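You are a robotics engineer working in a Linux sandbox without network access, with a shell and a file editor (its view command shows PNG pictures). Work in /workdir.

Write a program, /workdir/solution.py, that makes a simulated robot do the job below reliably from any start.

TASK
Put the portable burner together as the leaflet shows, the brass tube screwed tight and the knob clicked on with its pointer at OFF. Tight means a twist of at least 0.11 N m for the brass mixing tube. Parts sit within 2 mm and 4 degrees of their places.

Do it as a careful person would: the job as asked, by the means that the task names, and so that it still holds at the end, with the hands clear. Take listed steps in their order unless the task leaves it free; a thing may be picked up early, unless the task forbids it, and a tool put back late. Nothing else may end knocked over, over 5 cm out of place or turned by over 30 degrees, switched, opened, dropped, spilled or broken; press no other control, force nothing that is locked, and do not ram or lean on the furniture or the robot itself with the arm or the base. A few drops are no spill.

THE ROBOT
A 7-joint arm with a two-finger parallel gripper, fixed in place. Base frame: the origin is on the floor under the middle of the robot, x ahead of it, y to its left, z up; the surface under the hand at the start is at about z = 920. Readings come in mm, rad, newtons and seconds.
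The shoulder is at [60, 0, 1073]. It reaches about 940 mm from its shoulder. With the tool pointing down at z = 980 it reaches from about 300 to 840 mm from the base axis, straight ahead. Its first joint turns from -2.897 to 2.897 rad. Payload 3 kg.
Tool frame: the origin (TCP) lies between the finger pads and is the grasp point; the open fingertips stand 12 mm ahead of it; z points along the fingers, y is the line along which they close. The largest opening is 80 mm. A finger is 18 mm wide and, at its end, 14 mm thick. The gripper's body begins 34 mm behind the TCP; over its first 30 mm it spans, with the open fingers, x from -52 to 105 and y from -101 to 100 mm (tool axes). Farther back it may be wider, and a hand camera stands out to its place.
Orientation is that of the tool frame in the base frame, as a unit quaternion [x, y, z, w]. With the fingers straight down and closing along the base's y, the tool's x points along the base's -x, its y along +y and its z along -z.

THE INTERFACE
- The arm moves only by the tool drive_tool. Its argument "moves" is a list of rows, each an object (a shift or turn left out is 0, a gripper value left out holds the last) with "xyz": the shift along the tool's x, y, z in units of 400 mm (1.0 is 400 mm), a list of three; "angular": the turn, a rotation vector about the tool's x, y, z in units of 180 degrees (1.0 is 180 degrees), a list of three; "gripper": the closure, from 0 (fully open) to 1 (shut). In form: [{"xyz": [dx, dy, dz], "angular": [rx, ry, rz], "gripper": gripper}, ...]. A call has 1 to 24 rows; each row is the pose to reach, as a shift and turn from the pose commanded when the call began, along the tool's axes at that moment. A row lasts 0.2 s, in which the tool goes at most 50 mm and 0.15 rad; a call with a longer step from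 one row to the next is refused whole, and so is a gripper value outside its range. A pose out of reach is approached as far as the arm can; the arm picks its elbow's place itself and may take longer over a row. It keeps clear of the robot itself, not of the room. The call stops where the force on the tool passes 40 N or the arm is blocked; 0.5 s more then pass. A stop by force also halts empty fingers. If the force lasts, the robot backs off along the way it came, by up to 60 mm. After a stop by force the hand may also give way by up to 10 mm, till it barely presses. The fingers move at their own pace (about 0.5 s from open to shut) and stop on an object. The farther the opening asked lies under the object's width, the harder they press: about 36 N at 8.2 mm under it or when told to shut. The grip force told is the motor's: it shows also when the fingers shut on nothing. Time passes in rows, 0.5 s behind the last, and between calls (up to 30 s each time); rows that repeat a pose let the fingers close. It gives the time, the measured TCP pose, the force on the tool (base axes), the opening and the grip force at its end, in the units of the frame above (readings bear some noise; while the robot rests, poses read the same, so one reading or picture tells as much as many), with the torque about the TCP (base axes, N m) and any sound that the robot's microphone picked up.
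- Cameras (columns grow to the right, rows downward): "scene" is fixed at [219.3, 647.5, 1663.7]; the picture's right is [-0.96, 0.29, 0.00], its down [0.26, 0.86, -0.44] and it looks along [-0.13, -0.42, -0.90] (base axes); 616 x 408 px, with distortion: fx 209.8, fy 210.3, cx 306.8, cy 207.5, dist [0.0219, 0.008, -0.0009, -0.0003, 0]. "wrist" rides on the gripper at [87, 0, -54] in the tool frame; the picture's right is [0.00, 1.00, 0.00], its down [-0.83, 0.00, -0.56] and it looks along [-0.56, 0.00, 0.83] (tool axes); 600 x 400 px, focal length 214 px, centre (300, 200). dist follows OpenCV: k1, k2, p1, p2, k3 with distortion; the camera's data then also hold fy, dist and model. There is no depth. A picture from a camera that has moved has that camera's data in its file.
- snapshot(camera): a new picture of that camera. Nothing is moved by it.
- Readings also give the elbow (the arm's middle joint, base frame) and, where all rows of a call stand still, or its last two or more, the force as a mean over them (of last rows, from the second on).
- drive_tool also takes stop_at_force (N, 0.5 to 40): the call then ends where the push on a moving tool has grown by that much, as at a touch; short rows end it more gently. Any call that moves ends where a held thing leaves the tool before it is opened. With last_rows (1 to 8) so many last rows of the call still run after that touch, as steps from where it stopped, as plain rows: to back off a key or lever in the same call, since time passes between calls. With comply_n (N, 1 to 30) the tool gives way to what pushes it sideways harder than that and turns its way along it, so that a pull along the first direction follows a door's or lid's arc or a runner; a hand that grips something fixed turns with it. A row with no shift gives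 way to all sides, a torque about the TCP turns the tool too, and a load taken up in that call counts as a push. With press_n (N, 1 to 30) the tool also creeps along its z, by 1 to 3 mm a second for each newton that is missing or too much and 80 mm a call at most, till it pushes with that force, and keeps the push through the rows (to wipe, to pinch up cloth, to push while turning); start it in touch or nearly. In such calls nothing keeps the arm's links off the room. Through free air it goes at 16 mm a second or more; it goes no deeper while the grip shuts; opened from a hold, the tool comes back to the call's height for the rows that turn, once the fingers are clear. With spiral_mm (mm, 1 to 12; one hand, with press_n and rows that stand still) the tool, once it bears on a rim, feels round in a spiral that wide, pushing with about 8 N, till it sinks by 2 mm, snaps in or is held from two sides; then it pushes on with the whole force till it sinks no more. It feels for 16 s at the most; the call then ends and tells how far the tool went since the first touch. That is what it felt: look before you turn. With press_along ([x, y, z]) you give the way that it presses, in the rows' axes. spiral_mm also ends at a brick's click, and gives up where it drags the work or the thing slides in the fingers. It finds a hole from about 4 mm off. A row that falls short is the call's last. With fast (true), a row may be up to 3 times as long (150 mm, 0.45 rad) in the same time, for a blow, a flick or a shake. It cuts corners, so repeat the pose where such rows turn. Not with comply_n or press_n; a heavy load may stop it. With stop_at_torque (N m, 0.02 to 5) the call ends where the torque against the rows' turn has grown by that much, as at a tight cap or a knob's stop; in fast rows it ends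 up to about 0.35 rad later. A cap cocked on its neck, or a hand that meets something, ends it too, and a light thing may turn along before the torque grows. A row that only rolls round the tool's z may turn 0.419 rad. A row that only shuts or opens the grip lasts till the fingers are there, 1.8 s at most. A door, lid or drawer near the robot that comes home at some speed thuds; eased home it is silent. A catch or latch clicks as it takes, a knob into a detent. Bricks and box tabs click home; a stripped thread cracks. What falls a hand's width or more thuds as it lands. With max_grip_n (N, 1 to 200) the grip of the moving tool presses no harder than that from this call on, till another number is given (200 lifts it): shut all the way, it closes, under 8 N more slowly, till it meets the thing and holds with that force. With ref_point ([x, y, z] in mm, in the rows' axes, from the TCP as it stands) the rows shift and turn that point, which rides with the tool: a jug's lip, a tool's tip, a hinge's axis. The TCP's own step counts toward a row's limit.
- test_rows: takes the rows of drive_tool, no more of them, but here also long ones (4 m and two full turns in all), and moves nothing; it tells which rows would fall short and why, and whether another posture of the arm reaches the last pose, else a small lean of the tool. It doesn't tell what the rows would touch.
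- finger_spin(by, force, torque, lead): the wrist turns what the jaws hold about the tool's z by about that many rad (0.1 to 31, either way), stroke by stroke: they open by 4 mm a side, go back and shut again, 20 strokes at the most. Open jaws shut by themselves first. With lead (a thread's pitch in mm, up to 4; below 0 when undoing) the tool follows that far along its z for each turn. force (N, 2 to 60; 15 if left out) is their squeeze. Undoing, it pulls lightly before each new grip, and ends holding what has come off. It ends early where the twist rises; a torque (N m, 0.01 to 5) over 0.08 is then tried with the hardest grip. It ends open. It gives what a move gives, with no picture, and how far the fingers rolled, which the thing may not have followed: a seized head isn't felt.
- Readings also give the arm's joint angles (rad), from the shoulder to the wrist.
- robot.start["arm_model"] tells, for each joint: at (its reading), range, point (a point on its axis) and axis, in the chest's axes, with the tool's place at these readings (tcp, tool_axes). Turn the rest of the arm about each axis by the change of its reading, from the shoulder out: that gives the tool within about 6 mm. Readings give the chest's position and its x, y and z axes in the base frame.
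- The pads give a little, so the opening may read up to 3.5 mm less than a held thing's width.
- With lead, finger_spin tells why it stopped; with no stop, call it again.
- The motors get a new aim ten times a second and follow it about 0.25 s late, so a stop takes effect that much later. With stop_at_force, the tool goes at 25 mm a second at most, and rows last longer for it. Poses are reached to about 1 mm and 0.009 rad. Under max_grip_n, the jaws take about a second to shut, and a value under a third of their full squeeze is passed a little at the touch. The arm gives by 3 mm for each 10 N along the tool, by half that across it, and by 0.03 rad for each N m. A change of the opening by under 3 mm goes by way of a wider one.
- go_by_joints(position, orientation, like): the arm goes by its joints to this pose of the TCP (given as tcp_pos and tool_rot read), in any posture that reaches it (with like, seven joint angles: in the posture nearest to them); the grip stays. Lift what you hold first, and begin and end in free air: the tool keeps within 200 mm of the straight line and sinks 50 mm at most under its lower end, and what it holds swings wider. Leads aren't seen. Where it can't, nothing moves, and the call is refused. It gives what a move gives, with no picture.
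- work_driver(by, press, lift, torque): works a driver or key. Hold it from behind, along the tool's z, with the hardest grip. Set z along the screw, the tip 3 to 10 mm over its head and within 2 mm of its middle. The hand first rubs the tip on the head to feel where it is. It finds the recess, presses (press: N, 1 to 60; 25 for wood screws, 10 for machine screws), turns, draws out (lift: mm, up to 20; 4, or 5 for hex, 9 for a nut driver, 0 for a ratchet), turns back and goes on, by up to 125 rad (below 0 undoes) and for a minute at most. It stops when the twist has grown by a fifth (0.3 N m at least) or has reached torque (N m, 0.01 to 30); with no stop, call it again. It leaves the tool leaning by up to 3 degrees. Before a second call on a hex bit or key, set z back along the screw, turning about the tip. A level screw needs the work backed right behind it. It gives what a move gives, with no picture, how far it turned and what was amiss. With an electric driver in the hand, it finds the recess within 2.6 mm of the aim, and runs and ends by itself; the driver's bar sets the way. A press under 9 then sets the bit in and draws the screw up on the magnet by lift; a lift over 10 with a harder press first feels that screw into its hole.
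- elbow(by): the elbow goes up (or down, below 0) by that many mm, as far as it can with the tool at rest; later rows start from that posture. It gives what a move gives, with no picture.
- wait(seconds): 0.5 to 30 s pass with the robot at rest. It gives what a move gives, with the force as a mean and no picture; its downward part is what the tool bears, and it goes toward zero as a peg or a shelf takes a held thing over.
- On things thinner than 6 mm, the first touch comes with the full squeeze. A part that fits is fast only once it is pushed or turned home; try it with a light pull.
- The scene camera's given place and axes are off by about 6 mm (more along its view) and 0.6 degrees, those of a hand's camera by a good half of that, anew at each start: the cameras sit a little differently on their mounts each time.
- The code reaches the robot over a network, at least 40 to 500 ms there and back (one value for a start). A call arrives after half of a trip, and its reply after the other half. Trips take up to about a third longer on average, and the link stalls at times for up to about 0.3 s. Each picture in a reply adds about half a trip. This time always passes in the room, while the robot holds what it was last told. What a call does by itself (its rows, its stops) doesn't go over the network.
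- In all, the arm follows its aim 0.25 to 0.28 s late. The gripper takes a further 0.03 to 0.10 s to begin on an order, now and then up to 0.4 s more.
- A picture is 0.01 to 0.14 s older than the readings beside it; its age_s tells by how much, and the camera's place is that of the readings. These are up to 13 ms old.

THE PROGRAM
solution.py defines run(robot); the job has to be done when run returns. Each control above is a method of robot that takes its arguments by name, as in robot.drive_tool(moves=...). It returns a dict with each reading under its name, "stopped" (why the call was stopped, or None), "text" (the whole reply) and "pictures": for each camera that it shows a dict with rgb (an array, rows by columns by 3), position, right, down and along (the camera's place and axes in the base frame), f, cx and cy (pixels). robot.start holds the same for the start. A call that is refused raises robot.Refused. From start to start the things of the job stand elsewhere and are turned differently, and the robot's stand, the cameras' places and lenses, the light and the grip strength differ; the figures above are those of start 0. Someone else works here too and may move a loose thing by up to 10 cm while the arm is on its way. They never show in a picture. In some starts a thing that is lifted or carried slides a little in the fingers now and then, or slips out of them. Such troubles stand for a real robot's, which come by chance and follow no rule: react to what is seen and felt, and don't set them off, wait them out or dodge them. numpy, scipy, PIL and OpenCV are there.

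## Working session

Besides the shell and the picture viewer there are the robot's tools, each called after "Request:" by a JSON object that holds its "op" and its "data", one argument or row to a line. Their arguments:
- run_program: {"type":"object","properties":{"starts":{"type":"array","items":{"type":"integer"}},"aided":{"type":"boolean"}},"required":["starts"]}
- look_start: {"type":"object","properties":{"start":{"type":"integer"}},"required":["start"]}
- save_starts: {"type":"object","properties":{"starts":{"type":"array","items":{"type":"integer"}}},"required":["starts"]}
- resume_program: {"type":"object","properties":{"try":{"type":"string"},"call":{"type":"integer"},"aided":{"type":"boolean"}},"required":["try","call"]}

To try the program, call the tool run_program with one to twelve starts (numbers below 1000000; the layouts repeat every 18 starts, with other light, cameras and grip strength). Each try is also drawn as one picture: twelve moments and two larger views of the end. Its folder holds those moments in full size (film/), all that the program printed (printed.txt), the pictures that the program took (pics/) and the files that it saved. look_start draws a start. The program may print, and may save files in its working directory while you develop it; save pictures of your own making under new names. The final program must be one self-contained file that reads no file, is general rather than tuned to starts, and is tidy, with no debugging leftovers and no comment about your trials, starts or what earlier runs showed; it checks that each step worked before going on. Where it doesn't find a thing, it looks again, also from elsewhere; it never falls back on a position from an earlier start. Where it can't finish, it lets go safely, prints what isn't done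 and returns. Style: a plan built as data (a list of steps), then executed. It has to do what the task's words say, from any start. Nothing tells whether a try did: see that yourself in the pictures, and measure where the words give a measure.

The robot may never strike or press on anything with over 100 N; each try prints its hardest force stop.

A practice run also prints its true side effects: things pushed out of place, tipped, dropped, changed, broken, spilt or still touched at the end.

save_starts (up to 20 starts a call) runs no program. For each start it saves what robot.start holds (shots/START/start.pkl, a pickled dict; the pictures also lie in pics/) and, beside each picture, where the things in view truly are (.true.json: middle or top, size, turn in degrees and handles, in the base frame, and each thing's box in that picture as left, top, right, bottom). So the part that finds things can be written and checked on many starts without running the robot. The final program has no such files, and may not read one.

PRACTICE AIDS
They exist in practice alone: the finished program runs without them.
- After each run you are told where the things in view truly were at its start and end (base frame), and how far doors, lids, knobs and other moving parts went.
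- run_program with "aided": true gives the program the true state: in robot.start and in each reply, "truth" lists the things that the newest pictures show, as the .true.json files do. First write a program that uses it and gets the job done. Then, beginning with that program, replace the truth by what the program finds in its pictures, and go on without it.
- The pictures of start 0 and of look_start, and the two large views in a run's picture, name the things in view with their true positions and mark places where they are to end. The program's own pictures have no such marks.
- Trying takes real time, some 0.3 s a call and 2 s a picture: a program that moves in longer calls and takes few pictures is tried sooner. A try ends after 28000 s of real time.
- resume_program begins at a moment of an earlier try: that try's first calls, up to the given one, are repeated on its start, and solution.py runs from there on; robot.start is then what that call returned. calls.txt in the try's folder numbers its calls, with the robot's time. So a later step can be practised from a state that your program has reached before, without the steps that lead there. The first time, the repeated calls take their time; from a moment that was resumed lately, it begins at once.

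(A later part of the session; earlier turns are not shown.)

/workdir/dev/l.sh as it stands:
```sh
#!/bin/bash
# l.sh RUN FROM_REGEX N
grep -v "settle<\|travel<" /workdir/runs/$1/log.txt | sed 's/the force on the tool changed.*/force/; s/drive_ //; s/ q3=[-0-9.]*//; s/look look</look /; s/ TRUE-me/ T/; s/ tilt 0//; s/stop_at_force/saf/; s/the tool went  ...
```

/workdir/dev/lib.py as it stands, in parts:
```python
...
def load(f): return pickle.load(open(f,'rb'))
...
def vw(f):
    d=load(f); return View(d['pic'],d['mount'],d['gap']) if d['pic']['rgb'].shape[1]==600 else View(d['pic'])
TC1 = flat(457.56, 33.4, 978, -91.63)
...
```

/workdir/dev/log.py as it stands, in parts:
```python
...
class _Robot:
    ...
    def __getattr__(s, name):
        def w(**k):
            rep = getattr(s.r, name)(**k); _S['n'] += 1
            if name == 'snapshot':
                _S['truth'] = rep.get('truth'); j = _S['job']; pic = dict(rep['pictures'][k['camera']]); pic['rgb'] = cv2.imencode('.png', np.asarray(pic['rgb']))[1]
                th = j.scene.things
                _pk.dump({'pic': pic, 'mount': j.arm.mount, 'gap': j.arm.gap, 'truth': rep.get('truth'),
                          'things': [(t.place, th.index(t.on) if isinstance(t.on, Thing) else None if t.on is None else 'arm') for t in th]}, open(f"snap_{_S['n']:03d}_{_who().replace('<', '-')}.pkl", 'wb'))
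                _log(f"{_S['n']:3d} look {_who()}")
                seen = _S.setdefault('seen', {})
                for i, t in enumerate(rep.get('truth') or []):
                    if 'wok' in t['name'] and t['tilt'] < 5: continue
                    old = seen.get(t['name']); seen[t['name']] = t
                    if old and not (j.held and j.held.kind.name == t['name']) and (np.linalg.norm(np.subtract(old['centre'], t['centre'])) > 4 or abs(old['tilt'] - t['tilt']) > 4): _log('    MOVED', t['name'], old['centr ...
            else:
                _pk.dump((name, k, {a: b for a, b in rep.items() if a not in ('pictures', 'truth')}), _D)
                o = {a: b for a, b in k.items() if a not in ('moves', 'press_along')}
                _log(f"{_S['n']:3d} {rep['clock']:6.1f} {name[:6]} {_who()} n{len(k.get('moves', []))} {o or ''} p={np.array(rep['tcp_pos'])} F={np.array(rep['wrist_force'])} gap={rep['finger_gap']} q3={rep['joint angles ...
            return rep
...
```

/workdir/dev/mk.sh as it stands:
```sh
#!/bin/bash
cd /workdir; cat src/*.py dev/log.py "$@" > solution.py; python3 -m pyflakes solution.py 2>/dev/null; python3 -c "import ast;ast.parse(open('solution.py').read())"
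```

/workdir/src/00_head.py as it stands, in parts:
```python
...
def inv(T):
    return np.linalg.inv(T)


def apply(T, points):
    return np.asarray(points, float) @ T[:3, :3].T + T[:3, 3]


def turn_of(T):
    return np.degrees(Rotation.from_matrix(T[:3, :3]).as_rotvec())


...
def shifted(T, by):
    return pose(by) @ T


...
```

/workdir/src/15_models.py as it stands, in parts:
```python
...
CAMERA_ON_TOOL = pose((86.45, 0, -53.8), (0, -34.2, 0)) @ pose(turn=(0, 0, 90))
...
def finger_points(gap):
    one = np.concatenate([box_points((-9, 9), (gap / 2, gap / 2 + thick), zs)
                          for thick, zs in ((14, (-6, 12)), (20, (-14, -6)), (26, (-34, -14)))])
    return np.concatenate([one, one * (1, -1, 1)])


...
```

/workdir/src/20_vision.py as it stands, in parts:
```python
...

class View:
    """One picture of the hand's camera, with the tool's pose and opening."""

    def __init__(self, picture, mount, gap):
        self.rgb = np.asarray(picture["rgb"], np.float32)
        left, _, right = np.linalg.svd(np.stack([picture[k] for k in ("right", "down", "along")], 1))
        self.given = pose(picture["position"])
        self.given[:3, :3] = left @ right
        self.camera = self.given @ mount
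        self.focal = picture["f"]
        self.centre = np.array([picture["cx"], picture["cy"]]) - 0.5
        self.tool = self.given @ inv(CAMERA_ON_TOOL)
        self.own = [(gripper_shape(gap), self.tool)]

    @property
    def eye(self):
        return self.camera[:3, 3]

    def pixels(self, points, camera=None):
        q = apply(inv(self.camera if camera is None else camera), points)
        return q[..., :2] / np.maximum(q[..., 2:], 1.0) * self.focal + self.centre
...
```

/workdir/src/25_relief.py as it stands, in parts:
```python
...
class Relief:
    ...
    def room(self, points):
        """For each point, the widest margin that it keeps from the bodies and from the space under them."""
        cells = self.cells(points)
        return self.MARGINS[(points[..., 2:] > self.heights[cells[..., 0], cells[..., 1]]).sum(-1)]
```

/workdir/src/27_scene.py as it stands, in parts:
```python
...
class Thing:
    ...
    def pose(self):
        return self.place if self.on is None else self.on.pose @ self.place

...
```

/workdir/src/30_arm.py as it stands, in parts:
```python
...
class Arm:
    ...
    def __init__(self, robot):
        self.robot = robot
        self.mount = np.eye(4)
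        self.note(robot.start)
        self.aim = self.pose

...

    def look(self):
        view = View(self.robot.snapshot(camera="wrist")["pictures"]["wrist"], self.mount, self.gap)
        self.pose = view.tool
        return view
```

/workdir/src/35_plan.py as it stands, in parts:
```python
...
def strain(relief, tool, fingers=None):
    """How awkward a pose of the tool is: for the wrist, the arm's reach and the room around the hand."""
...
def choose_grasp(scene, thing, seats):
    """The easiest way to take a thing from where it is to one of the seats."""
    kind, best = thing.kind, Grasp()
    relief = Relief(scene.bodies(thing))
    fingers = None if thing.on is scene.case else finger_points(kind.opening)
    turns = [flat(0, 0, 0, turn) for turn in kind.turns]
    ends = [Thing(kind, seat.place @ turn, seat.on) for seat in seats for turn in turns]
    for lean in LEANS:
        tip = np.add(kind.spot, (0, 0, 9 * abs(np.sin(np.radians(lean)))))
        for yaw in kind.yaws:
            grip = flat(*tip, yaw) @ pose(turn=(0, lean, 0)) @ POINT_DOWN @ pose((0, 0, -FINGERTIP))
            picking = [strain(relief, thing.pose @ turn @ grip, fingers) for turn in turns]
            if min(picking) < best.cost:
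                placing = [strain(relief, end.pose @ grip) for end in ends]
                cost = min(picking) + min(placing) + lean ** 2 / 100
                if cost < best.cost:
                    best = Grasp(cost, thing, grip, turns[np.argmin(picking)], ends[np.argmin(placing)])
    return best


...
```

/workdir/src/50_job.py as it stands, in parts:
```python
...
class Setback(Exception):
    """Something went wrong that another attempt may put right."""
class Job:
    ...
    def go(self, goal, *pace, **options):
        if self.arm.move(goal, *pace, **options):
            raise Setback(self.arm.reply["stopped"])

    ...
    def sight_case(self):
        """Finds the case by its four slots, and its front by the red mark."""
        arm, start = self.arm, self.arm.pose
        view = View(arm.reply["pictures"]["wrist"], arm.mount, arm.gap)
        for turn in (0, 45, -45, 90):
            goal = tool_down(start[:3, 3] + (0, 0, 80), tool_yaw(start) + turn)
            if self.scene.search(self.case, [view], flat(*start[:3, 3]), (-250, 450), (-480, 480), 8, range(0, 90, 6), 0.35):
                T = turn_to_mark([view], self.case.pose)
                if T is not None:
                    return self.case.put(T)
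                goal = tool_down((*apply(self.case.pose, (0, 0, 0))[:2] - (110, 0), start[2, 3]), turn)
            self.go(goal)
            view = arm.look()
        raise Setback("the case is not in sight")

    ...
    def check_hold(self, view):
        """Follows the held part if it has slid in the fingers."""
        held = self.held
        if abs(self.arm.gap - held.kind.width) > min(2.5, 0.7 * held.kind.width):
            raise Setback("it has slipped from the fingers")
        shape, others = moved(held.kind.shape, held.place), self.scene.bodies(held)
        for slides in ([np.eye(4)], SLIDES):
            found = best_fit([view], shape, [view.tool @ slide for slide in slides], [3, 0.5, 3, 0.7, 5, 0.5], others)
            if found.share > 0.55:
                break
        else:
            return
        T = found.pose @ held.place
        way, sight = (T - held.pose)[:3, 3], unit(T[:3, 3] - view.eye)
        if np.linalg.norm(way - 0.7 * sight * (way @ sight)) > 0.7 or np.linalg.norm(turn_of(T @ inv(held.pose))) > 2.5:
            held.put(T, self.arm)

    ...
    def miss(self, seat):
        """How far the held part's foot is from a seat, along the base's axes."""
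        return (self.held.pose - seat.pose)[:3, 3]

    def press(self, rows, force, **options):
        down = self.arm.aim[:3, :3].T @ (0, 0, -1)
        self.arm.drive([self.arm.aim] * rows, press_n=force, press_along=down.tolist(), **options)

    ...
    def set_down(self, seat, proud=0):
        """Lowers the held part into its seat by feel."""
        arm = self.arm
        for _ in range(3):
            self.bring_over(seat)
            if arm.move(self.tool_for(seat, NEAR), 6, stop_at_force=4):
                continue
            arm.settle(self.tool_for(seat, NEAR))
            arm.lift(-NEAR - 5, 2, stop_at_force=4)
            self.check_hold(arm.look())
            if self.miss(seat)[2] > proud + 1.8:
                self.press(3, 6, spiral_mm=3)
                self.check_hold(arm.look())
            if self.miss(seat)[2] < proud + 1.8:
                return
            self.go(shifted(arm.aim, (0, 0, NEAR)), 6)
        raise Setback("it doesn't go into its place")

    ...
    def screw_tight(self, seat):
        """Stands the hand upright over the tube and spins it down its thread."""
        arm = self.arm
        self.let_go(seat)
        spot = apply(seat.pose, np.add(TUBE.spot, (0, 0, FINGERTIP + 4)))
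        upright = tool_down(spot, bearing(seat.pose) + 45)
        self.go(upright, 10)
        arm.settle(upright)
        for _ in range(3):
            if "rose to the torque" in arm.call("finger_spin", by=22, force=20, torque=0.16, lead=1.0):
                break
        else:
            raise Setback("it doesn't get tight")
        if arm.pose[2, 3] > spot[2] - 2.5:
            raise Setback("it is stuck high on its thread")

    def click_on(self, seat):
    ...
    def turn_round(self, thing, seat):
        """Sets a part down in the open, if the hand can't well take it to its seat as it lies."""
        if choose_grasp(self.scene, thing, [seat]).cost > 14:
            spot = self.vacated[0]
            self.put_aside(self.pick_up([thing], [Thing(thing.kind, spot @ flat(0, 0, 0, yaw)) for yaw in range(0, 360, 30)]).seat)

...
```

View /workdir/start0/pics/000_scene.png

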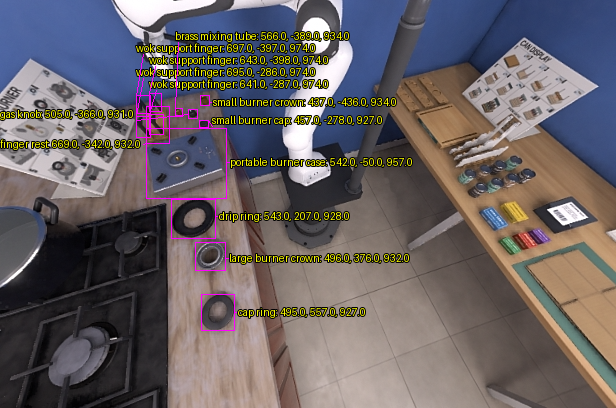

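```bash
cd /workdir && dev/l.sh 017_start1 '===== wok' 60 190; echo ......; dev/l.sh 017_start1 '===== gas' 60 220
```

```text
===== wok support finger
144 look approach
 judge finger rest [ 538.3 -228.6] moved 0.6 sure 0.71 T [-0.3 -0.4 0. ] yaw -0
 judge gas knob [ 450.6 -229.6] moved 1.0 sure 0.91 T [ 0.4 -0.4 0. ] yaw -5
 grasp cost 7.1 lean 0 wrist 121
145 383.4 pick_up<fit_part n5 p=[ 566.1 -304.8 1041.8] F=[-0.4 0.5 1.1] gap=21.8 
146 look pick_up
 judge wok support finger [ 565.4 -306.3] moved 0.9 sure 0.92 T [-0.4 0. -0. ] yaw -0
147 385.7 pick_up<fit_part n5 p=[ 565.8 -304.1 1022.1] F=[-0.5 0. 0.2] gap=21.8 
148 388.0 pick_up<fit_part n7 {'saf': 6} p=[ 565.5 -304.8 1001.8] F=[-0.6 0. 0.1] gap=21.8 
151 391.5 open_to<pick_up n1 p=[ 565.3 -304.3 1001.9] F=[ 0.5 -0.3 0.8] gap=8.0 
152 393.5 pick_up<fit_part n6 p=[ 565.4 -303.9 1022.3] F=[-0.1 0.1 -1.6] gap=8.0 
156 look bring_over
 hold [ 1.5 -0. 69.9] lean [0.1 0. ] fit 1.00/2/1 true [ 1.5 -0.3 70. ] T [ 0.3 -0.2 -0.1] yaw 0
 judge case [457.4 33.3] moved 0.7 sure 1.0 T [0.6 0. 0. ] yaw -0
157 403.9 set_down<fit_part n6 {'saf': 4} p=[ 385. -36. 1065.] F=[-0.8 0.1 -1.8] gap=8.0 
158 405.8 set_down<fit_part n14 {'saf': 4} p=[ 385.4 -36. 1060.5] F=[-0.4 0.2 -1.4] gap=8.0 stopped in row 6: force
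159 look set_down
 hold [14.8 0.2 72.7] lean [-8. -0.1] fit 0.67/6/18 true [ 2. -0.5 70.4] T [9.7 8.3 2.3] yaw 0
 miss [-9.1 -8.9 9.7] turn [-5.4 6. 0.2]
160 425.1 press<set_down n3 {'press_n': 6, 'spiral_mm': 3} p=[ 386.5 -35.6 1048. ] F=[-5.2 8.6 5.2] gap=8.0 went: [1.2, 0.1, -0.1]
161 look set_down
 hold [14.8 0.2 72.7] lean [-8. -0.1] fit 0.75/12/1 true [ 4. 0.6 70.8] T [7.5 7.7 2. ] yaw -1 tilt 1
 miss [-7.2 -8. -3. ] turn [-4.6 5.7 0.1]
 miss [-7.2 -8. -3. ] turn [-4.6 5.7 0.1]
162 427.3 centre<fit_part n8 {'saf': 5} p=[ 387. -35.2 1048. ] F=[-5.2 2.3 2. ] gap=8.0 stopped in row 4: force
163 428.4 centre<fit_part n7 {'saf': 3} p=[ 386.9 -35.2 1048. ] F=[-1.9 1.7 0.5] gap=8.0 stopped in row 2: force
164 look centre
 miss [-7.4 -7.6 -2.9] turn [-4.8 5.9 0. ]
165 430.1 centre<fit_part n8 {'saf': 5} p=[ 387.1 -35.1 1048. ] F=[-4.5 4.6 1.1] gap=8.0 stopped in row 2: force
166 431.3 centre<fit_part n7 {'saf': 3} p=[ 387. -34.9 1048. ] F=[-3.6 2.8 1.5] gap=8.0 stopped in row 3: force
167 look centre
 miss [-7.1 -7.8 -2.9] turn [-5. 5.9 0.2]
168 433.0 centre<fit_part n8 {'saf': 5} p=[ 387.5 -34.8 1048. ] F=[-2.2 2.1 2.1] gap=8.0 stopped in row 2: force
169 434.1 centre<fit_part n7 {'saf': 3} p=[ 387.3 -34.8 1048. ] F=[-4. 2. 1.1] gap=8.0 stopped in row 2: force
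170 look centre
171 436.1 open_to<let_go n1 p=[ 387.2 -34.7 1048. ] F=[ 0.3 0.7 -1.1] gap=19.8 
172 438.3 withdraw<fit_part n7 p=[ 388.8 -36.1 1081.4] F=[-0.2 -0.8 0.2] gap=19.8 
173 look fit_part
 SEATED wok support finger [-0. -0.6 0. ] r[ 0.2 -0. 0.4] share 0.34/35 T [0.3 0.7 0. ] yaw -0 cpu 107
===== wok support finger
177 look approach
 judge finger rest [ 538.3 -229.7] moved 0.7 sure 0.92 T [-0.3 0.7 0. ] yaw -0
 judge gas knob [ 450.5 -230. ] moved 0.8 sure 0.91 T [0.5 0. 0. ] yaw 0
 grasp cost 6.0 lean 0 wrist -56
178 450.2 pick_up<fit_part n5 p=[ 512.2 -304.7 1041.7] F=[-0.7 -0.4 0.9] gap=22.1 
179 look pick_up
 judge wok support finger [ 511.9 -306.9] moved 0.3 sure 0.96 T [-0.9 0.6 -0.1] yaw -0
180 452.5 pick_up<fit_part n5 p=[ 512.4 -304.9 1022.6] F=[ 0.1 -0.7 0.5] gap=22.1 
181 454.8 pick_up<fit_part n7 {'saf': 6} p=[ 511.7 -304.4 1002.5] F=[ 0. -0.3 -0.2] gap=22.1 
182 456.4 open_to<pick_up n1 p=[ 511.6 -304.4 1002.6] F=[ 0.3 -0.3 -0.3] gap=7.7 
183 458.3 pick_up<fit_part n6 p=[ 512.2 -304.9 1022.2] F=[ 1. 0. -1.] gap=7.7 
188 look bring_over
 hold [-2.2 0. 70.5] lean [-0.2 0. ] fit 0.83/36/1 true [-2.3 -0.1 71. ] T [-0. 0.2 -0.5] yaw -1
 judge case [458.1 33. ] moved 0.8 sure 0.96 T [0.9 0.3 0. ] yaw -0
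189 475.3 set_down<fit_part n6 {'saf': 4} p=[ 389.2 105.4 1065.8] F=[ 0.2 0.5 -2. ] gap=7.7 
190 478.5 set_down<fit_part n14 {'saf': 4} p=[ 389.6 105. 1048.6] F=[0.8 0.7 0.3] gap=7.7 stopped in row 12: force
191 look set_down
 hold [-2.2 0. 70.5] lean [-0.2 0. ] fit 0.75/24/1 true [-2. -0.2 70.8] T [ 0.3 0. -0.3] yaw -1
 miss [-0.5 -0.7 0.3] turn [0.1 0.4 0. ]
......
===== gas knob
267 look approach
 judge finger rest [ 539.4 -228.7] moved 0.8 sure 0.61 T [-1.4 -0.3 0. ] yaw -0
 judge gas knob [ 451.1 -230. ] moved 0.3 sure 0.97 T [-0.1 0. 0. ] yaw -1
 grasp cost 6.7 lean 5 wrist 58
268 622.2 pick_up<fit_part n6 p=[ 450.9 -230.8 982.9] F=[ 0.9 -0.4 0.2] gap=49.0 
269 look pick_up
 judge gas knob [ 451.4 -229.6] moved 0.7 sure 0.91 T [-0.4 -0.4 0. ] yaw 0
270 624.6 pick_up<fit_part n5 p=[ 450.7 -229.6 964.3] F=[ 0.8 -0.3 0.2] gap=49.0 
271 626.9 pick_up<fit_part n7 {'saf': 6} p=[ 450.5 -229.6 943.7] F=[ 0.3 0. -0.6] gap=49.0 
272 628.6 open_to<pick_up n1 p=[ 450.5 -229.7 943.7] F=[ 0.4 0.4 -0.8] gap=35.3 
273 630.5 pick_up<fit_part n6 p=[ 450.7 -230.7 963.5] F=[0. 0.4 0. ] gap=35.3 
277 look bring_over
 hold [ 1.3 0. 23.7] lean [-5.3 0. ] fit 0.77/60/1 true [ 2.6 -0.1 23.7] T [-1.3 -0.1 -0.1] yaw 1
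 judge case [458.1 33.3] moved 0.4 sure 0.98 T [0.9 0. 0. ] yaw -0
278 640.9 set_down<fit_part n6 {'saf': 4} p=[ 339.3 36.4 1020.3] F=[ 0.2 -0.1 -0.6] gap=35.3 
279 643.8 set_down<fit_part n14 {'saf': 4} p=[ 339.5 36.8 1003.9] F=[-0.5 -0.9 -2. ] gap=35.3 heard: snap | stopped in row 11: force
280 look set_down
 hold [ 1.8 0.3 25.9] lean [-7.1 -0. ] fit 0.81/62/1 true [ 1.9 0.7 23.8] T [-0.3 0.4 2.1] yaw 1
 miss [ 0.1 -0.2 -2.1] turn [-0.1 1.7 0.1]
 miss [ 0.1 -0.2 -2.1] turn [-0.1 1.7 0.1]
281 647.1 press<click_on n10 {'press_n': 11} p=[ 339.5 36.8 1003.9] F=[-4.6 -2.1 11.5] gap=35.3 
282 look click_on
 hold [ 1.8 0.3 25.9] lean [-7.1 -0. ] fit 0.79/62/1 true [ 1.8 0.6 23.8] T [-0.2 0.3 2.1] yaw 1
 miss [ 0. -0.1 -2.1] turn [-0.1 1.5 0.1]
283 650.0 click_on<fit_part n8 p=[ 339.5 36.8 1003.9] F=[-0.1 -0.4 0.3] gap=35.3 
284 651.6 click_on<fit_part n9 {'saf': 3} p=[ 339.5 36.8 1003.9] F=[-0.6 0.3 -0.3] gap=35.3 stopped in row 4: force
285 653.1 open_to<let_go n1 p=[ 339.5 36.8 1003.9] F=[-0.4 -0.1 -0.3] gap=44.1 
286 655.4 withdraw<fit_part n7 p=[ 339.2 36.6 1038.3] F=[ 0.7 -0.1 0.5] gap=44.1 
287 look fit_part
 SEATED gas knob [-1.3 0.1 -0. ] r[ 0.1 -0.1 -0.3] share 0.85/101 T [-0.2 0.2 0. ] yaw 1 cpu 125
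290 look run
```

```bash
cd /workdir && cat > dev/e13.py <<'E'
exec(open('/workdir/dev/lib.py').read())
import re
def drives(run):
    out=[];f=open(glob.glob(f'/workdir/runs/{run}/drives.pkl')[0],'rb')
    while True:
        try: out.append(pickle.load(f))
        except EOFError: return out
for run in ['017_start1','017_start2','017_start6','017_start8','017_start10','017_start11']:
    L=[l for l in open(f'/workdir/runs/{run}/log.txt') if re.match(r'\s*\d+ ',l)]
    D=drives(run); k=0; last=None; E=[]
    for l in L:
        n=int(l.split()[0])
        if l.split()[1]=='look':
            d=load(glob.glob(f'/workdir/runs/{run}/snap_{n:03d}_*')[0]); p=d['pic']
            left,_,right=np.linalg.svd(np.stack([p[k] for k in ("right","down","along")],1)); G=pose(p['position']); G[:3,:3]=left@right
            T=pose(last['tcp_pos']); T[:3,:3]=Rotation.from_quat(last['tool_rot']).as_matrix()
            M=inv(T)@G; E.append(np.r_[M[:3,3],turn_of(inv(CAMERA_ON_TOOL)@M)])
        else: last=D[k][2]; k+=1
    E=np.array(E); print(run,len(E),E.mean(0),E.std(0),'first7',E[:7].mean(0)); 
    print('   mount',d['mount'][:3,3],turn_of(d['mount']))
print(D[0][2].keys()); print(p.keys())
E
python3 dev/e13.py; python3 - <<'E'
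import pickle
d=pickle.load(open('/workdir/shots/8/start.pkl','rb'))
print({k:v for k,v in d.items() if k not in('pictures','truth','text','arm_model')})
print({k:v for k,v in d['pictures']['wrist'].items() if k!='rgb'})
print(d['text'])
E
```

```text
017_start1 82 [ 86.58  -0.27 -53.84   0.     0.05  -0.01] [0.31 0.31 0.17 0.06 0.06 0.06] first7 [ 86.47  -0.09 -53.93   0.03   0.01  -0.03]
   mount [ 0.32  1.95 -0.92] [-0.01 -0.25 -0.1 ]
017_start2 78 [ 86.86  -0.31 -53.85  -0.01   0.03  -0.04] [0.23 0.24 0.16 0.04 0.05 0.04] first7 [ 86.57  -0.14 -53.86  -0.     0.03  -0.04]
   mount [-4.78 -2.5   0.33] [ 0.07  0.07 -0.05]
017_start6 19 [ 86.44   0.14 -53.79  -0.01   0.03   0.04] [0.21 0.23 0.2  0.04 0.06 0.05] first7 [ 86.65   0.16 -53.78   0.01   0.     0.04]
   mount [ 1.33  3.3  -0.12] [-0.12 -0.15  0.08]
017_start8 103 [ 84.81  -0.17 -51.37   0.03   0.06  -0.01] [0.28 0.29 0.19 0.08 0.07 0.06] first7 [ 84.64   0.21 -51.24   0.06   0.01  -0.01]
   mount [  0.91   4.   -11.75] [ 0.2  -0.21 -0.23]
017_start10 81 [ 86.41  -0.18 -53.74  -0.02   0.07  -0.03] [0.19 0.18 0.17 0.05 0.05 0.05] first7 [ 86.46  -0.01 -53.86   0.01   0.03  -0.07]
   mount [-0.2  -1.76  1.43] [-0.1  -0.21  0.02]
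017_start11 77 [ 86.31   0.09 -53.79  -0.02   0.04  -0.03] [0.19 0.2  0.15 0.05 0.05 0.04] first7 [ 86.59   0.25 -53.69  -0.01   0.03  -0.02]
   mount [-1.68 -0.99  2.99] [-0.24  0.02 -0.33]
dict_keys(['stopped', 'text', 'clock', 'tcp_pos', 'tool_rot', 'wrist_force', 'moment', 'finger_gap', 'grip_force', 'joint angles', 'elbow', "joints allow a turn about the tool's z of", 'chest position', 'chest axes'])
dict_keys(['position', 'right', 'down', 'along', 'f', 'cx', 'cy', 'age_s', 'rgb'])
{'stopped': None, 'clock': 0.0, 'tcp_pos': [524.5, 1.9, 1215.4], 'tool_rot': [0.0, 1.0, 0.0, 0.0], 'wrist_force': [-0.6, 0.6, -0.4], 'moment': [-0.02, 0.0, 0.0], 'finger_gap': 80.0, 'grip_force': 0.0, 'joint angles': [0.005, -0.304, -0.002, 2.028, 0.0, 1.419, 0.005], 'elbow': [44.3, -1.7, 1400.3], 'chest position': [0.1, -0.0, 1072.9], 'chest axes': [[1.0, -0.0002, 0.0], [0.0002, 1.0, 0.0], [0.0, 0.0, 1.0]]}
{'position': array([ 439.6,    2.1, 1266.7]), 'right': array([-4.e-04,  1.e+00,  0.e+00]), 'down': array([8.280e-01, 4.000e-04, 5.607e-01]), 'along': array([ 5.607e-01,  3.000e-04, -8.280e-01]), 'f': 214.2, 'cx': 300.0, 'cy': 200.0, 'age_s': 0.042}
clock: 0.0
tcp_pos: [524.5, 1.9, 1215.4]
tool_rot: [0.0, 1.0, 0.0, 0.0]
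wrist_force: [-0.6, 0.6, -0.4]
moment: [-0.02, 0.0, 0.0]
finger_gap: 80.0
grip_force: 0.0
joint angles: [0.005, -0.304, -0.002, 2.028, 0.0, 1.419, 0.005]
elbow: [44.3, -1.7, 1400.3]
chest position: [0.1, -0.0, 1072.9]
chest axes: [[1.0, -0.0002, 0.0], [0.0002, 1.0, 0.0], [0.0, 0.0, 1.0]]
```

```bash
cd /workdir && grep -h "spiral_mm" runs/01[567]_*/log.txt | sed 's/drive_ //; s/the tool went since the first touch/went/; s/{.*}//' | cut -c1-220; python3 - <<'E'
import pickle,glob,collections,re
c=collections.Counter()
for f in glob.glob('/workdir/runs/017*/drives.pkl'):
    f=open(f,'rb')
    while True:
        try: n,k,r=pickle.load(f)
        except EOFError: break
        for l in r['text'].split('\n'):
            if not l.startswith(('clock', 'tcp_pos', 'tool_rot', 'wrist_force', 'moment', 'finger_gap', 'grip_force', 'joint', 'elbow', 'chest', 'mean force')): c[n+': '+re.sub(r'-?\d+\.?\d*','N',l)]+=1
for k,v in c.most_common(): print(v,k)
E
python3 - <<'E'
exec(open('/workdir/dev/lib.py').read())
for s in range(18):
    d=load(f'/workdir/shots/{s}/start.pkl'); p=d['pictures']['wrist']
    left,_,right=np.linalg.svd(np.stack([p[k] for k in ("right","down","along")],1)); G=pose(p['position']); G[:3,:3]=left@right
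    T=pose(d['tcp_pos']); T[:3,:3]=Rotation.from_quat(d['tool_rot']).as_matrix(); M=inv(T)@G
    print(s,M[:3,3],turn_of(inv(CAMERA_ON_TOOL)@M),p['f'],p['rgb'].shape,d['tcp_pos'])
E
```

```text
 37  105.7 press<set_down n3  p=[ 454.9   32.  1011.4] F=[ 0.9 -0.7 -0.2] gap=21.2 q3=0.1 went: [0.1, 0.3, -3.5] | stopped in row 3: it sank and bears again, or is held from two sides; the commanded pose is now the measu
 71  231.9 press<set_down n3  p=[395.9  74.4 996. ] F=[0.1 1.1 0.4] gap=2.6 q3=0.2 went: [-0.1, -1.4, -7.0] | stopped in row 3: it sank and bears again, or is held from two sides; the commanded pose is now the measured o
 90  321.7 press<set_down n3  p=[ 465.1   97.4 1003.1] F=[4.7 2.2 4. ] gap=1.5 q3=0.1 went: [3.2, 2.5, -0.4]
101  355.4 press<set_down n3  p=[ 463.6   94.5 1003.6] F=[-0.2 -0.2 -0.9] gap=1.5 q3=0.1 went: [0.3, -1.4, 0.1]
114  391.0 press<set_down n3  p=[ 464.7   94.4 1003. ] F=[-6.1 10.8  4.6] gap=1.5 q3=0.1 went: [1.6, -0.9, -0.5]
 71  275.7 press<set_down n3  p=[ 546.9   94.4 1003.4] F=[ 1.8 -0.8  0.9] gap=1.8 q3=0.1 went: [3.1, 2.6, -0.1]
 84  299.6 press<set_down n3  p=[ 545.6   92.  1003.5] F=[-1.1  0.2  0.3] gap=2.1 q3=0.1 went: [1.8, 0.1, 0.0] | stopped in row 3: it sank and bears again, or is held from two sides; the commanded pose is now the measure
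 94  332.1 press<set_down n3  p=[ 545.2   89.8 1003.4] F=[-2.6 14.   4.3] gap=2.1 q3=0.1 went: [0.8, -2.4, -0.1]
 31   99.3 press<set_down n3  p=[ 456.    32.3 1010.9] F=[-0.2  0.8 -0.3] gap=21.3 q3=0.1 went: [0.0, 0.8, -4.4] | stopped in row 3: it sank and bears again, or is held from two sides; the commanded pose is now the measu
160  425.1 press<set_down n3  p=[ 386.5  -35.6 1048. ] F=[-5.2  8.6  5.2] gap=8.0 q3=0.0 went: [1.2, 0.1, -0.1]
218  537.7 press<set_down n3  p=[ 523.8  -36.2 1048.9] F=[ 0.4 -0.8  0.9] gap=7.7 q3=0.0 went: [-2.1, 3.9, 0.1] | stopped in row 3: it sank and bears again, or is held from two sides; the commanded pose is now the measur
250  592.7 press<set_down n3  p=[ 527.7   99.6 1048.1] F=[-1.3  0.8  1.2] gap=7.9 q3=0.0 went: [-2.4, -2.1, 0.2] | stopped in row 3: it sank and bears again, or is held from two sides; the commanded pose is now the measu
 61  255.1 press<set_down n3  p=[ 374.8  401.4 1003.3] F=[-2.5 -7.1  8.8] gap=1.6 q3=0.6 went: [-1.1, -2.1, 0.0]
 71  273.1 press<set_down n3  p=[ 375.9  401.8 1003.5] F=[0.5 1.2 0.4] gap=1.6 q3=0.6 went: [0.7, -1.4, 0.1] | stopped in row 3: it sank and bears again, or is held from two sides; the commanded pose is now the measured 
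 81  303.7 press<set_down n3  p=[ 376.3  404.6 1003.4] F=[-9.9 -5.7  7. ] gap=1.8 q3=0.6 went: [1.0, 1.0, -0.3]
109  362.9 press<set_down n3  p=[ 375.1  399.1 1003.4] F=[1.2 0.1 0.2] gap=1.8 q3=0.5 went: [-0.5, -0.6, 0.0] | stopped in row 3: it sank and bears again, or is held from two sides; the commanded pose is now the measured
120  394.6 press<set_down n3  p=[ 376.7  400.9 1003.3] F=[-11.4  -0.6   5.5] gap=1.8 q3=0.5 went: [1.3, 0.9, -0.2]
130  425.2 press<set_down n3  p=[ 376.4  398.5 1003.4] F=[2.7 1.6 4.5] gap=1.8 q3=0.5 went: [0.9, -0.8, -0.1]
158  492.0 press<set_down n3  p=[ 375.1  398.  1003.1] F=[-1.5 -1.1  6.6] gap=1.7 q3=0.5 went: [-0.4, -1.5, -0.1]
168  522.2 press<set_down n3  p=[ 374.8  397.3 1003.4] F=[2.2 2.  4.2] gap=1.7 q3=0.5 went: [-0.5, -3.0, 0.1]
178  552.8 press<set_down n3  p=[ 375.   395.8 1004. ] F=[ 0.   1.4 -1.4] gap=1.7 q3=0.5 went: [-0.6, -4.4, 0.4]
208  611.9 press<set_down n3  p=[ 375.6  398.3 1003.3] F=[0.7 0.9 0.9] gap=1.8 q3=0.4 went: [0.0, -1.1, 0.0] | stopped in row 3: it sank and bears again, or is held from two sides; the commanded pose is now the measured 
218  642.5 press<set_down n3  p=[ 375.9  399.7 1003.3] F=[ 1.3 -1.   4.5] gap=1.8 q3=0.4 went: [0.6, -0.3, -0.2]
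228  673.2 press<set_down n3  p=[ 375.1  398.4 1003.4] F=[-4.4  1.4  5.4] gap=1.8 q3=0.4 went: [-0.6, -1.8, 0.0]
258  745.2 press<set_down n3  p=[ 376.8  400.5 1003.2] F=[-6.9  2.9  2.6] gap=1.9 q3=0.4 went: [0.8, 0.7, -0.1]
268  776.0 press<set_down n3  p=[ 376.6  398.7 1003.6] F=[-2.7  0.1  2.7] gap=1.9 q3=0.4 went: [1.7, -1.8, 0.0]
278  806.9 press<set_down n3  p=[ 375.1  399.9 1003.4] F=[0.5 2.2 4.4] gap=1.9 q3=0.4 went: [-0.5, 0.3, 0.0]
 55  227.5 press<set_down n3  p=[ 467.2   50.4 1003.2] F=[-8.5 -5.6  8.4] gap=1.7 q3=0.1 went: [-0.9, -1.1, -0.1]
 65  249.0 press<set_down n3  p=[ 467.8   51.9 1003.3] F=[ 1.9 -0.9  0.1] gap=1.7 q3=0.1 went: [0.3, -0.3, -0.1] | stopped in row 3: it sank and bears again, or is held from two sides; the commanded pose is now the measu
 77  280.6 press<set_down n3  p=[ 468.    50.8 1003.1] F=[-6.2 12.7  6.2] gap=1.7 q3=0.0 went: [0.6, -1.4, -0.2]
106  347.8 press<set_down n3  p=[ 465.7   49.1 1003.1] F=[4.1 8.1 5.2] gap=1.6 q3=-0.0 went: [-1.7, -3.8, -0.1]
117  378.2 press<set_down n3  p=[ 467.5   51.7 1003.7] F=[0.2 1.3 4.8] gap=1.6 q3=0.0 went: [-0.2, -0.9, 0.0]
127  407.7 press<set_down n3  p=[ 466.4   50.7 1003.5] F=[3.2 0.  3.3] gap=1.6 q3=-0.0 went: [-1.4, -2.1, 0.0]
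158  464.2 press<set_down n3  p=[ 467.1   52.7 1003.4] F=[ 1.  -0.8  0.4] gap=1.6 q3=-0.0 went: [-0.9, -0.6, 0.1] | stopped in row 3: it sank and bears again, or is held from two sides; the commanded pose is now the meas
168  486.9 press<set_down n3  p=[ 465.6   50.4 1003.6] F=[ 1.2 -0.2  1.1] gap=1.6 q3=-0.0 went: [-2.7, -2.5, 0.1] | stopped in row 3: it sank and bears again, or is held from two sides; the commanded pose is now the meas
178  515.7 press<set_down n3  p=[ 468.8   51.4 1003.5] F=[-1.   3.7  1.1] gap=1.6 q3=-0.0 went: [0.6, -1.8, 0.0]
208  572.1 press<set_down n3  p=[ 467.7   51.  1003.5] F=[-0.3  0.2  0.5] gap=1.5 q3=-0.0 went: [-0.1, -1.5, 0.0] | stopped in row 3: it sank and bears again, or is held from two sides; the commanded pose is now the meas
218  601.4 press<set_down n3  p=[ 466.3   49.1 1003.4] F=[-11.2   0.    6.6] gap=1.5 q3=-0.0 went: [-1.6, -3.9, -0.1]
230  620.0 press<set_down n3  p=[ 466.6   50.7 1003.6] F=[0.4 1.1 0.4] gap=1.5 q3=-0.0 went: [-0.9, -2.1, 0.0] | stopped in row 3: it sank and bears again, or is held from two sides; the commanded pose is now the measure
261  691.0 press<set_down n3  p=[ 466.1   48.9 1003.1] F=[-9.2 -9.3  6.6] gap=1.7 q3=-0.1 went: [-1.7, -4.4, -0.3]
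273  710.1 press<set_down n3  p=[ 466.6   51.6 1003.4] F=[ 0.2 -0.3 -0.9] gap=1.7 q3=-0.0 went: [-0.9, -1.3, 0.0] | stopped in row 3: it sank and bears again, or is held from two sides; the commanded pose is now the meas
285  729.6 press<set_down n3  p=[ 467.3   52.5 1003.5] F=[ 0.1 -0.8  0.7] gap=1.7 q3=-0.0 went: [-0.8, -0.2, 0.1] | stopped in row 3: it sank and bears again, or is held from two sides; the commanded pose is now the meas
 32  111.8 press<set_down n3  p=[ 526.2   54.8 1010.5] F=[0.6 0.3 0. ] gap=20.9 q3=0.2 went: [0.1, 0.3, -4.5] | stopped in row 3: it sank and bears again, or is held from two sides; the commanded pose is now the measured
 55  241.9 press<set_down n3  p=[ 465.2   96.2 1003.2] F=[0.2 0.6 0.5] gap=1.6 q3=0.1 went: [-1.1, 0.2, -2.5] | stopped in row 3: it sank and bears again, or is held from two sides; the commanded pose is now the measured
 67  265.3 press<set_down n3  p=[ 463.9   96.3 1003.2] F=[ 1.  -0.9 -0.1] gap=1.6 q3=0.1 went: [-0.9, 0.1, 0.0] | stopped in row 3: it sank and bears again, or is held from two sides; the commanded pose is now the measur
 79  300.1 press<set_down n3  p=[ 461.6   92.  1003.3] F=[0.9 1.3 4.7] gap=1.6 q3=0.0 went: [-3.8, -4.5, -0.1]
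113  380.0 press<set_down n3  p=[ 462.1   90.  1003. ] F=[ 0.4 -6.5  5.7] gap=1.3 q3=0.0 went: [-2.0, -6.9, -0.2]
123  402.2 press<set_down n3  p=[ 466.3   96.4 1003.3] F=[-1.9  0.7  1.3] gap=1.5 q3=0.0 went: [1.6, 2.0, 0.0] | stopped in row 3: it sank and bears again, or is held from two sides; the commanded pose is now the measure
135  424.3 press<set_down n3  p=[ 462.9   93.1 1003.5] F=[ 0.4  1.9 -0.4] gap=1.5 q3=0.0 went: [-2.2, -2.0, 0.2] | stopped in row 3: it sank and bears again, or is held from two sides; the commanded pose is now the measu
165  486.8 press<set_down n3  p=[ 463.9   94.8 1003.3] F=[ 0.2  1.  -0.1] gap=1.4 q3=0.0 went: [0.0, -1.3, 0.0] | stopped in row 3: it sank and bears again, or is held from two sides; the commanded pose is now the measur
177  521.4 press<set_down n3  p=[ 461.9   91.3 1003.1] F=[-2.1 -1.3  4. ] gap=1.4 q3=-0.0 went: [-1.2, -4.5, -0.4]
188  542.0 press<set_down n3  p=[ 464.    94.  1003.4] F=[ 0.5  1.9 -1.1] gap=1.4 q3=0.0 went: [-0.5, -1.4, -0.1] | stopped in row 3: it sank and bears again, or is held from two sides; the commanded pose is now the meas
221  621.7 press<set_down n3  p=[ 463.1   95.3 1003.2] F=[3.4 0.7 4.2] gap=1.5 q3=0.0 went: [-0.7, -1.1, -0.2]
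233  644.2 press<set_down n3  p=[ 464.1   94.  1003.3] F=[ 0.  -0.3  1.2] gap=1.5 q3=0.0 went: [-0.4, -1.2, -0.1] | stopped in row 3: it sank and bears again, or is held from two sides; the commanded pose is now the meas
245  666.0 press<set_down n3  p=[ 463.7   94.5 1003.2] F=[-1.1 -0.1  1.5] gap=1.5 q3=0.0 went: [-0.8, -0.8, 0.0] | stopped in row 3: it sank and bears again, or is held from two sides; the commanded pose is now the measu
277  731.3 press<set_down n3  p=[ 462.7   94.4 1003.2] F=[-1.2  0.   1.9] gap=1.5 q3=-0.0 went: [-1.5, -2.0, 0.0] | stopped in row 3: it sank and bears again, or is held from two sides; the commanded pose is now the meas
289  765.7 press<set_down n3  p=[ 463.3   91.2 1003.2] F=[-1.9 -0.3  1.5] gap=1.5 q3=-0.0 went: [-0.7, -4.4, -0.2] | stopped in row 3: it sank and bears again, or is held from two sides; the commanded pose is now the mea
301  791.7 press<set_down n3  p=[ 465.6   96.6 1003. ] F=[-1.8 -0.2  1.3] gap=1.5 q3=-0.0 went: [0.6, 0.7, -0.2] | stopped in row 3: it sank and bears again, or is held from two sides; the commanded pose is now the measu
 98  351.4 press<set_down n3  p=[534.8  99.1 996. ] F=[ 0.4  0.3 -0.1] gap=1.5 q3=0.2 went: [-2.3, -4.4, -7.4] | stopped in row 3: it sank and bears again, or is held from two sides; the commanded pose is now the measure
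323  800.8 press<set_down n3  p=[ 657.   -20.9 1047.1] F=[0.7 1.1 0.8] gap=7.7 q3=-0.2 went: [-2.2, 0.9, -12.4] | stopped in row 3: it sank and bears again, or is held from two sides; the commanded pose is now the measur
347  850.6 press<set_down n3  p=[ 668.3  121.4 1047.1] F=[-0.3  0.   0.3] gap=7.7 q3=-0.0 went: [0.2, -0.6, -12.4] | stopped in row 3: it sank and bears again, or is held from two sides; the commanded pose is now the mea
132 drive_tool: stopped in row N: the force on the tool changed by as much as was asked; the commanded pose now lies on the row's line, as far along as the tool got
53 drive_tool: the tool went since the first touch: [N, N, N]
28 drive_tool: stopped in row N: it sank and bears again, or is held from two sides; the commanded pose is now the measured one
11 finger_spin: fingers rolled: N
11 finger_spin: strokes: N
6 finger_spin: stopped: the twist at the wrist rose to the torque asked for
3 drive_tool: stopped in row N: the held thing left the tool; the commanded pose is now the measured one
2 drive_tool: heard: snap
1 drive_tool: heard: thud
0 [ 86.    0.1 -53.7] [ 0.1  -0.01  0.1 ] 214.2 (400, 600, 3) [432.2, -173.2, 1225.2]
1 [ 86.1  -0.3 -53.8] [0.06 0.05 0.01] 214.2 (400, 600, 3) [443.5, -216.2, 1240.8]
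2 [ 86.5  -0.5 -53.6] [-0.02  0.03 -0.01] 214.2 (400, 600, 3) [449.5, -88.1, 1215.5]
3 [ 86.8  -0.6 -53.8] [0.03 0.08 0.  ] 214.2 (400, 600, 3) [459.3, -16.4, 1281.3]
4 [ 86.5   0.2 -53.8] [0.   0.02 0.  ] 214.2 (400, 600, 3) [350.4, 397.9, 1220.9]
5 [ 86.3   0.2 -53.7] [-0.   -0.05 -0.03] 214.2 (400, 600, 3) [349.0, -242.4, 1209.9]
6 [ 86.4   0.4 -53.8] [0.02 0.03 0.08] 214.2 (400, 600, 3) [449.1, 239.3, 1216.4]
7 [ 86.4   0.3 -53.9] [-0.02  0.04 -0.02] 214.2 (400, 600, 3) [370.1, -92.0, 1272.0]
8 [ 84.9   0.2 -51.3] [ 0.1   0.02 -0.02] 214.2 (400, 600, 3) [524.5, 1.9, 1215.4]
9 [ 86.5  -0.4 -53.9] [ 0.04  0.04 -0.  ] 214.2 (400, 600, 3) [397.7, 6.2, 1279.9]
10 [ 86.5   0.  -53.8] [ 0.02  0.03 -0.06] 214.2 (400, 600, 3) [228.1, 482.7, 1185.0]
11 [ 86.6   0.3 -53.8] [-0.01  0.02 -0.02] 214.2 (400, 600, 3) [410.3, -226.7, 1264.7]
12 [ 86.4   0.3 -53.9] [-0.04 -0.07 -0.06] 214.2 (400, 600, 3) [277.5, 481.5, 1237.8]
13 [ 86.4    0.57 -53.9 ] [-0.   -0.08  0.09] 214.2 (400, 600, 3) [323.1, -269.5, 1200.2]
14 [ 86.3  -0.5 -53.9] [ 0.05 -0.01  0.05] 214.2 (400, 600, 3) [336.0, -192.1, 1261.9]
15 [ 87.1   0.3 -53.8] [-0.    0.05  0.05] 214.2 (400, 600, 3) [514.7, 6.3, 1247.3]
16 [ 86.6  -0.1 -53.8] [-0.11 -0.06  0.11] 214.2 (400, 600, 3) [422.9, -19.5, 1289.6]
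17 [ 86.6   0.3 -53.9] [-0.   -0.01 -0.07] 214.2 (400, 600, 3) [462.6, 37.2, 1275.2]
```

```bash
cd /workdir && python3 - <<'E'
import re
def sub(f,a,b,n=1):
    s=open(f).read(); assert s.count(a)>=1,(f,a); open(f,'w').write(s.replace(a,b) if n==0 else s.replace(a,b,n))
sub('src/20_vision.py','''class View:
    """One picture of the hand's camera, with the tool's pose and opening."""

    def __init__(self, picture, mount, gap):
        self.rgb = np.asarray(picture["rgb"], np.float32)
        left, _, right = np.linalg.svd(np.stack([picture[k] for k in ("right", "down", "along")], 1))
        self.given = pose(picture["position"])
        self.given[:3, :3] = left @ right
        self.camera = self.given @ mount
        self.focal = picture["f"]
        self.centre = np.array([picture["cx"], picture["cy"]]) - 0.5
        self.tool = self.given @ inv(CAMERA_ON_TOOL)
''','''def given_pose(picture):
    """Where the robot holds a picture's camera to have been."""
    left, _, right = np.linalg.svd(np.stack([picture[k] for k in ("right", "down", "along")], 1))
    T = pose(picture["position"])
    T[:3, :3] = left @ right
    return T


class View:
    """One picture of the hand's camera, with the tool's pose and opening."""

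    def __init__(self, picture, mount, tool, gap):
        self.rgb = np.asarray(picture["rgb"], np.float32)
        self.given = given_pose(picture)
        self.camera = self.given @ mount
        self.focal = picture["f"]
        self.centre = np.array([picture["cx"], picture["cy"]]) - 0.5
        self.tool = tool
''')
sub('src/30_arm.py','''        self.mount = np.eye(4)
''','''        self.mount = np.eye(4)    # the camera's true pose against the given one
        self.offsets = []         # the camera's given places on the tool, against the usual one
''')
sub('src/30_arm.py','''    def look(self):
        view = View(self.robot.snapshot(camera="wrist")["pictures"]["wrist"], self.mount, self.gap)
        self.pose = view.tool
        return view
''','''    def look(self):
        """Takes a picture; its camera's place tells the tool's pose more finely than the readings do."""
        picture = self.robot.snapshot(camera="wrist")["pictures"]["wrist"]
        self.offsets.append((inv(self.pose) @ given_pose(picture) - CAMERA_ON_TOOL)[:3, 3])
        off = np.mean(self.offsets, 0)
        self.pose = given_pose(picture) @ inv(shifted(CAMERA_ON_TOOL, off * (abs(off) > 0.8)))
        return View(picture, self.mount, self.pose, self.gap)
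''')
sub('src/50_job.py','''        view = View(arm.reply["pictures"]["wrist"], arm.mount, arm.gap)
        for turn in (0, 45, -45, 90):
''','''        for turn in (0, 45, -45, 90):
            view = arm.look()
''')
sub('src/50_job.py','''            self.go(goal)
            view = arm.look()
        raise Setback("the case is not in sight")''','''            self.go(goal)
        raise Setback("the case is not in sight")''')
sub('src/35_plan.py','''                placing = [strain(relief, end.pose @ grip) for end in ends]
''','''                placing = [strain(relief, end.pose @ grip) + 20 / (1 + relief.room(apply(end.pose @ grip, parted)).min())
                           for end in ends]
''')
sub('src/35_plan.py','''    turns = [flat''','''    parted = finger_points(kind.width + kind.release)
    turns = [flat''')
sub('src/50_job.py','''            if found.share > 0.55:
''','''            if found.share > 0.55 and found.count >= 20:
''')
sub('src/50_job.py','''            self.check_hold(arm.look())
            if self.miss(seat)[2] > proud + 1.8:
                self.press(3, 6, spiral_mm=3)
                self.check_hold(arm.look())
            if self.miss(seat)[2] < proud + 1.8:
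                return
''','''            for rows, options in ((0, {}), (8, {}), (3, {"spiral_mm": 3})):
                if rows:
                    self.press(rows, 7, **options)
                self.check_hold(arm.look())
                if self.miss(seat)[2] < proud + 1.8:
                    return
''')
sub('src/50_job.py','''        if arm.pose[2, 3] > spot[2] - 2.5:
            raise Setback("it is stuck high on its thread")
''','')
sub('src/50_job.py','.cost > 14','.cost > 17')
sub('dev/log.py',"'gap': j.arm.gap,","'gap': j.arm.gap, 'off': np.mean(j.arm.offsets + [np.zeros(3)], 0), 'keys': list(rep),")
sub('dev/lib.py',"View(d['pic'],d['mount'],d['gap'])","mkview(d)",0)
s=open('dev/lib.py').read()
s+='''
def mkview(d):
    off=d.get('off',np.zeros(3)); return View(d['pic'],d['mount'],given_pose(d['pic'])@inv(shifted(CAMERA_ON_TOOL,off*(abs(off)>0.8))),d['gap'])
'''
open('dev/lib.py','w').write(s)
E
cat dev/t_plan.py
```

```text
exec(open('/workdir/dev/lib.py').read())
STEPS=[(TUBE,flat(0,0,4)),(DRIP_RING,flat(0,0,0)),(LARGE_CROWN,flat(0,0,4)),(CAP_RING,flat(0,0,22)),(SMALL_CROWN,flat(0,0,20)),(SMALL_CAP,flat(0,0,42))]+[(WOK_FINGER,flat(0,0,0,a)@pose((102,0,0))) for a in SLOT_ANGLES]+[(KNOB,flat(0,-118,2,90))]
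def scene(s):
    S=Scene(); L=layout(s)
    for t,(n,p) in zip(S.things,load(f'/workdir/dev/scene{s}.pkl')): t.place=p
    S.rest.place=L['finger rest']
    return S
def rooms(S,t,G,fing):
    r=Relief(S.bodies(t)); b=apply(G,HAND_POINTS)
    return f"{r.room(b).min():2d}/{min(b[:,2].min()-920,99):2.0f}"+(f"/{r.room(apply(G,finger_points(t.kind.opening))).min():2d}" if fing else '')+f" w{wrist_turn(G):4.0f} s{stretch(G):.0f}"
def job(s):
    S=scene(s); out=[]; t0=time.time(); done=[]
    W=S.of(WALL)[0].pose
    for kind,seat in STEPS:
        g=min([choose_grasp(S,t,[S.case.pose@seat]) for t in S.of(kind) if t not in done],key=lambda g:g.cost)
        if g.thing is None:
            t=[t for t in S.of(kind) if t not in done][0]
            out.append(f"{s} {kind.name:19s} NONE wall {-apply(inv(W),t.pose[:3,3])[0]:.0f} at {(inv(S.case.pose)@t.pose)[:2,3]}"); done.append(t); t.put(S.case.pose@seat,S.case); continue
        t=g.thing; G=t.pose@g.turn@g.grip; P=g.seat@g.grip
        out.append(f"{s} {kind.name:19s} cost {g.cost:4.1f} lean {180-tilt_of(G):2.0f} pick {rooms(S,t,G,1)} place {rooms(S,t,P,0)} wall {-apply(inv(W),t.pose[:3,3])[0]:.0f} t={time.time()-t0:.0f}")
        done.append(t); t.put(g.seat,S.case)
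    return '\n'.join(out)
if __name__=='__main__':
  from multiprocessing import Pool
  with Pool(2) as p:
    for r in p.imap(job,[int(a) for a in sys.argv[1:]] or range(18,36)): print(r,flush=True)
```

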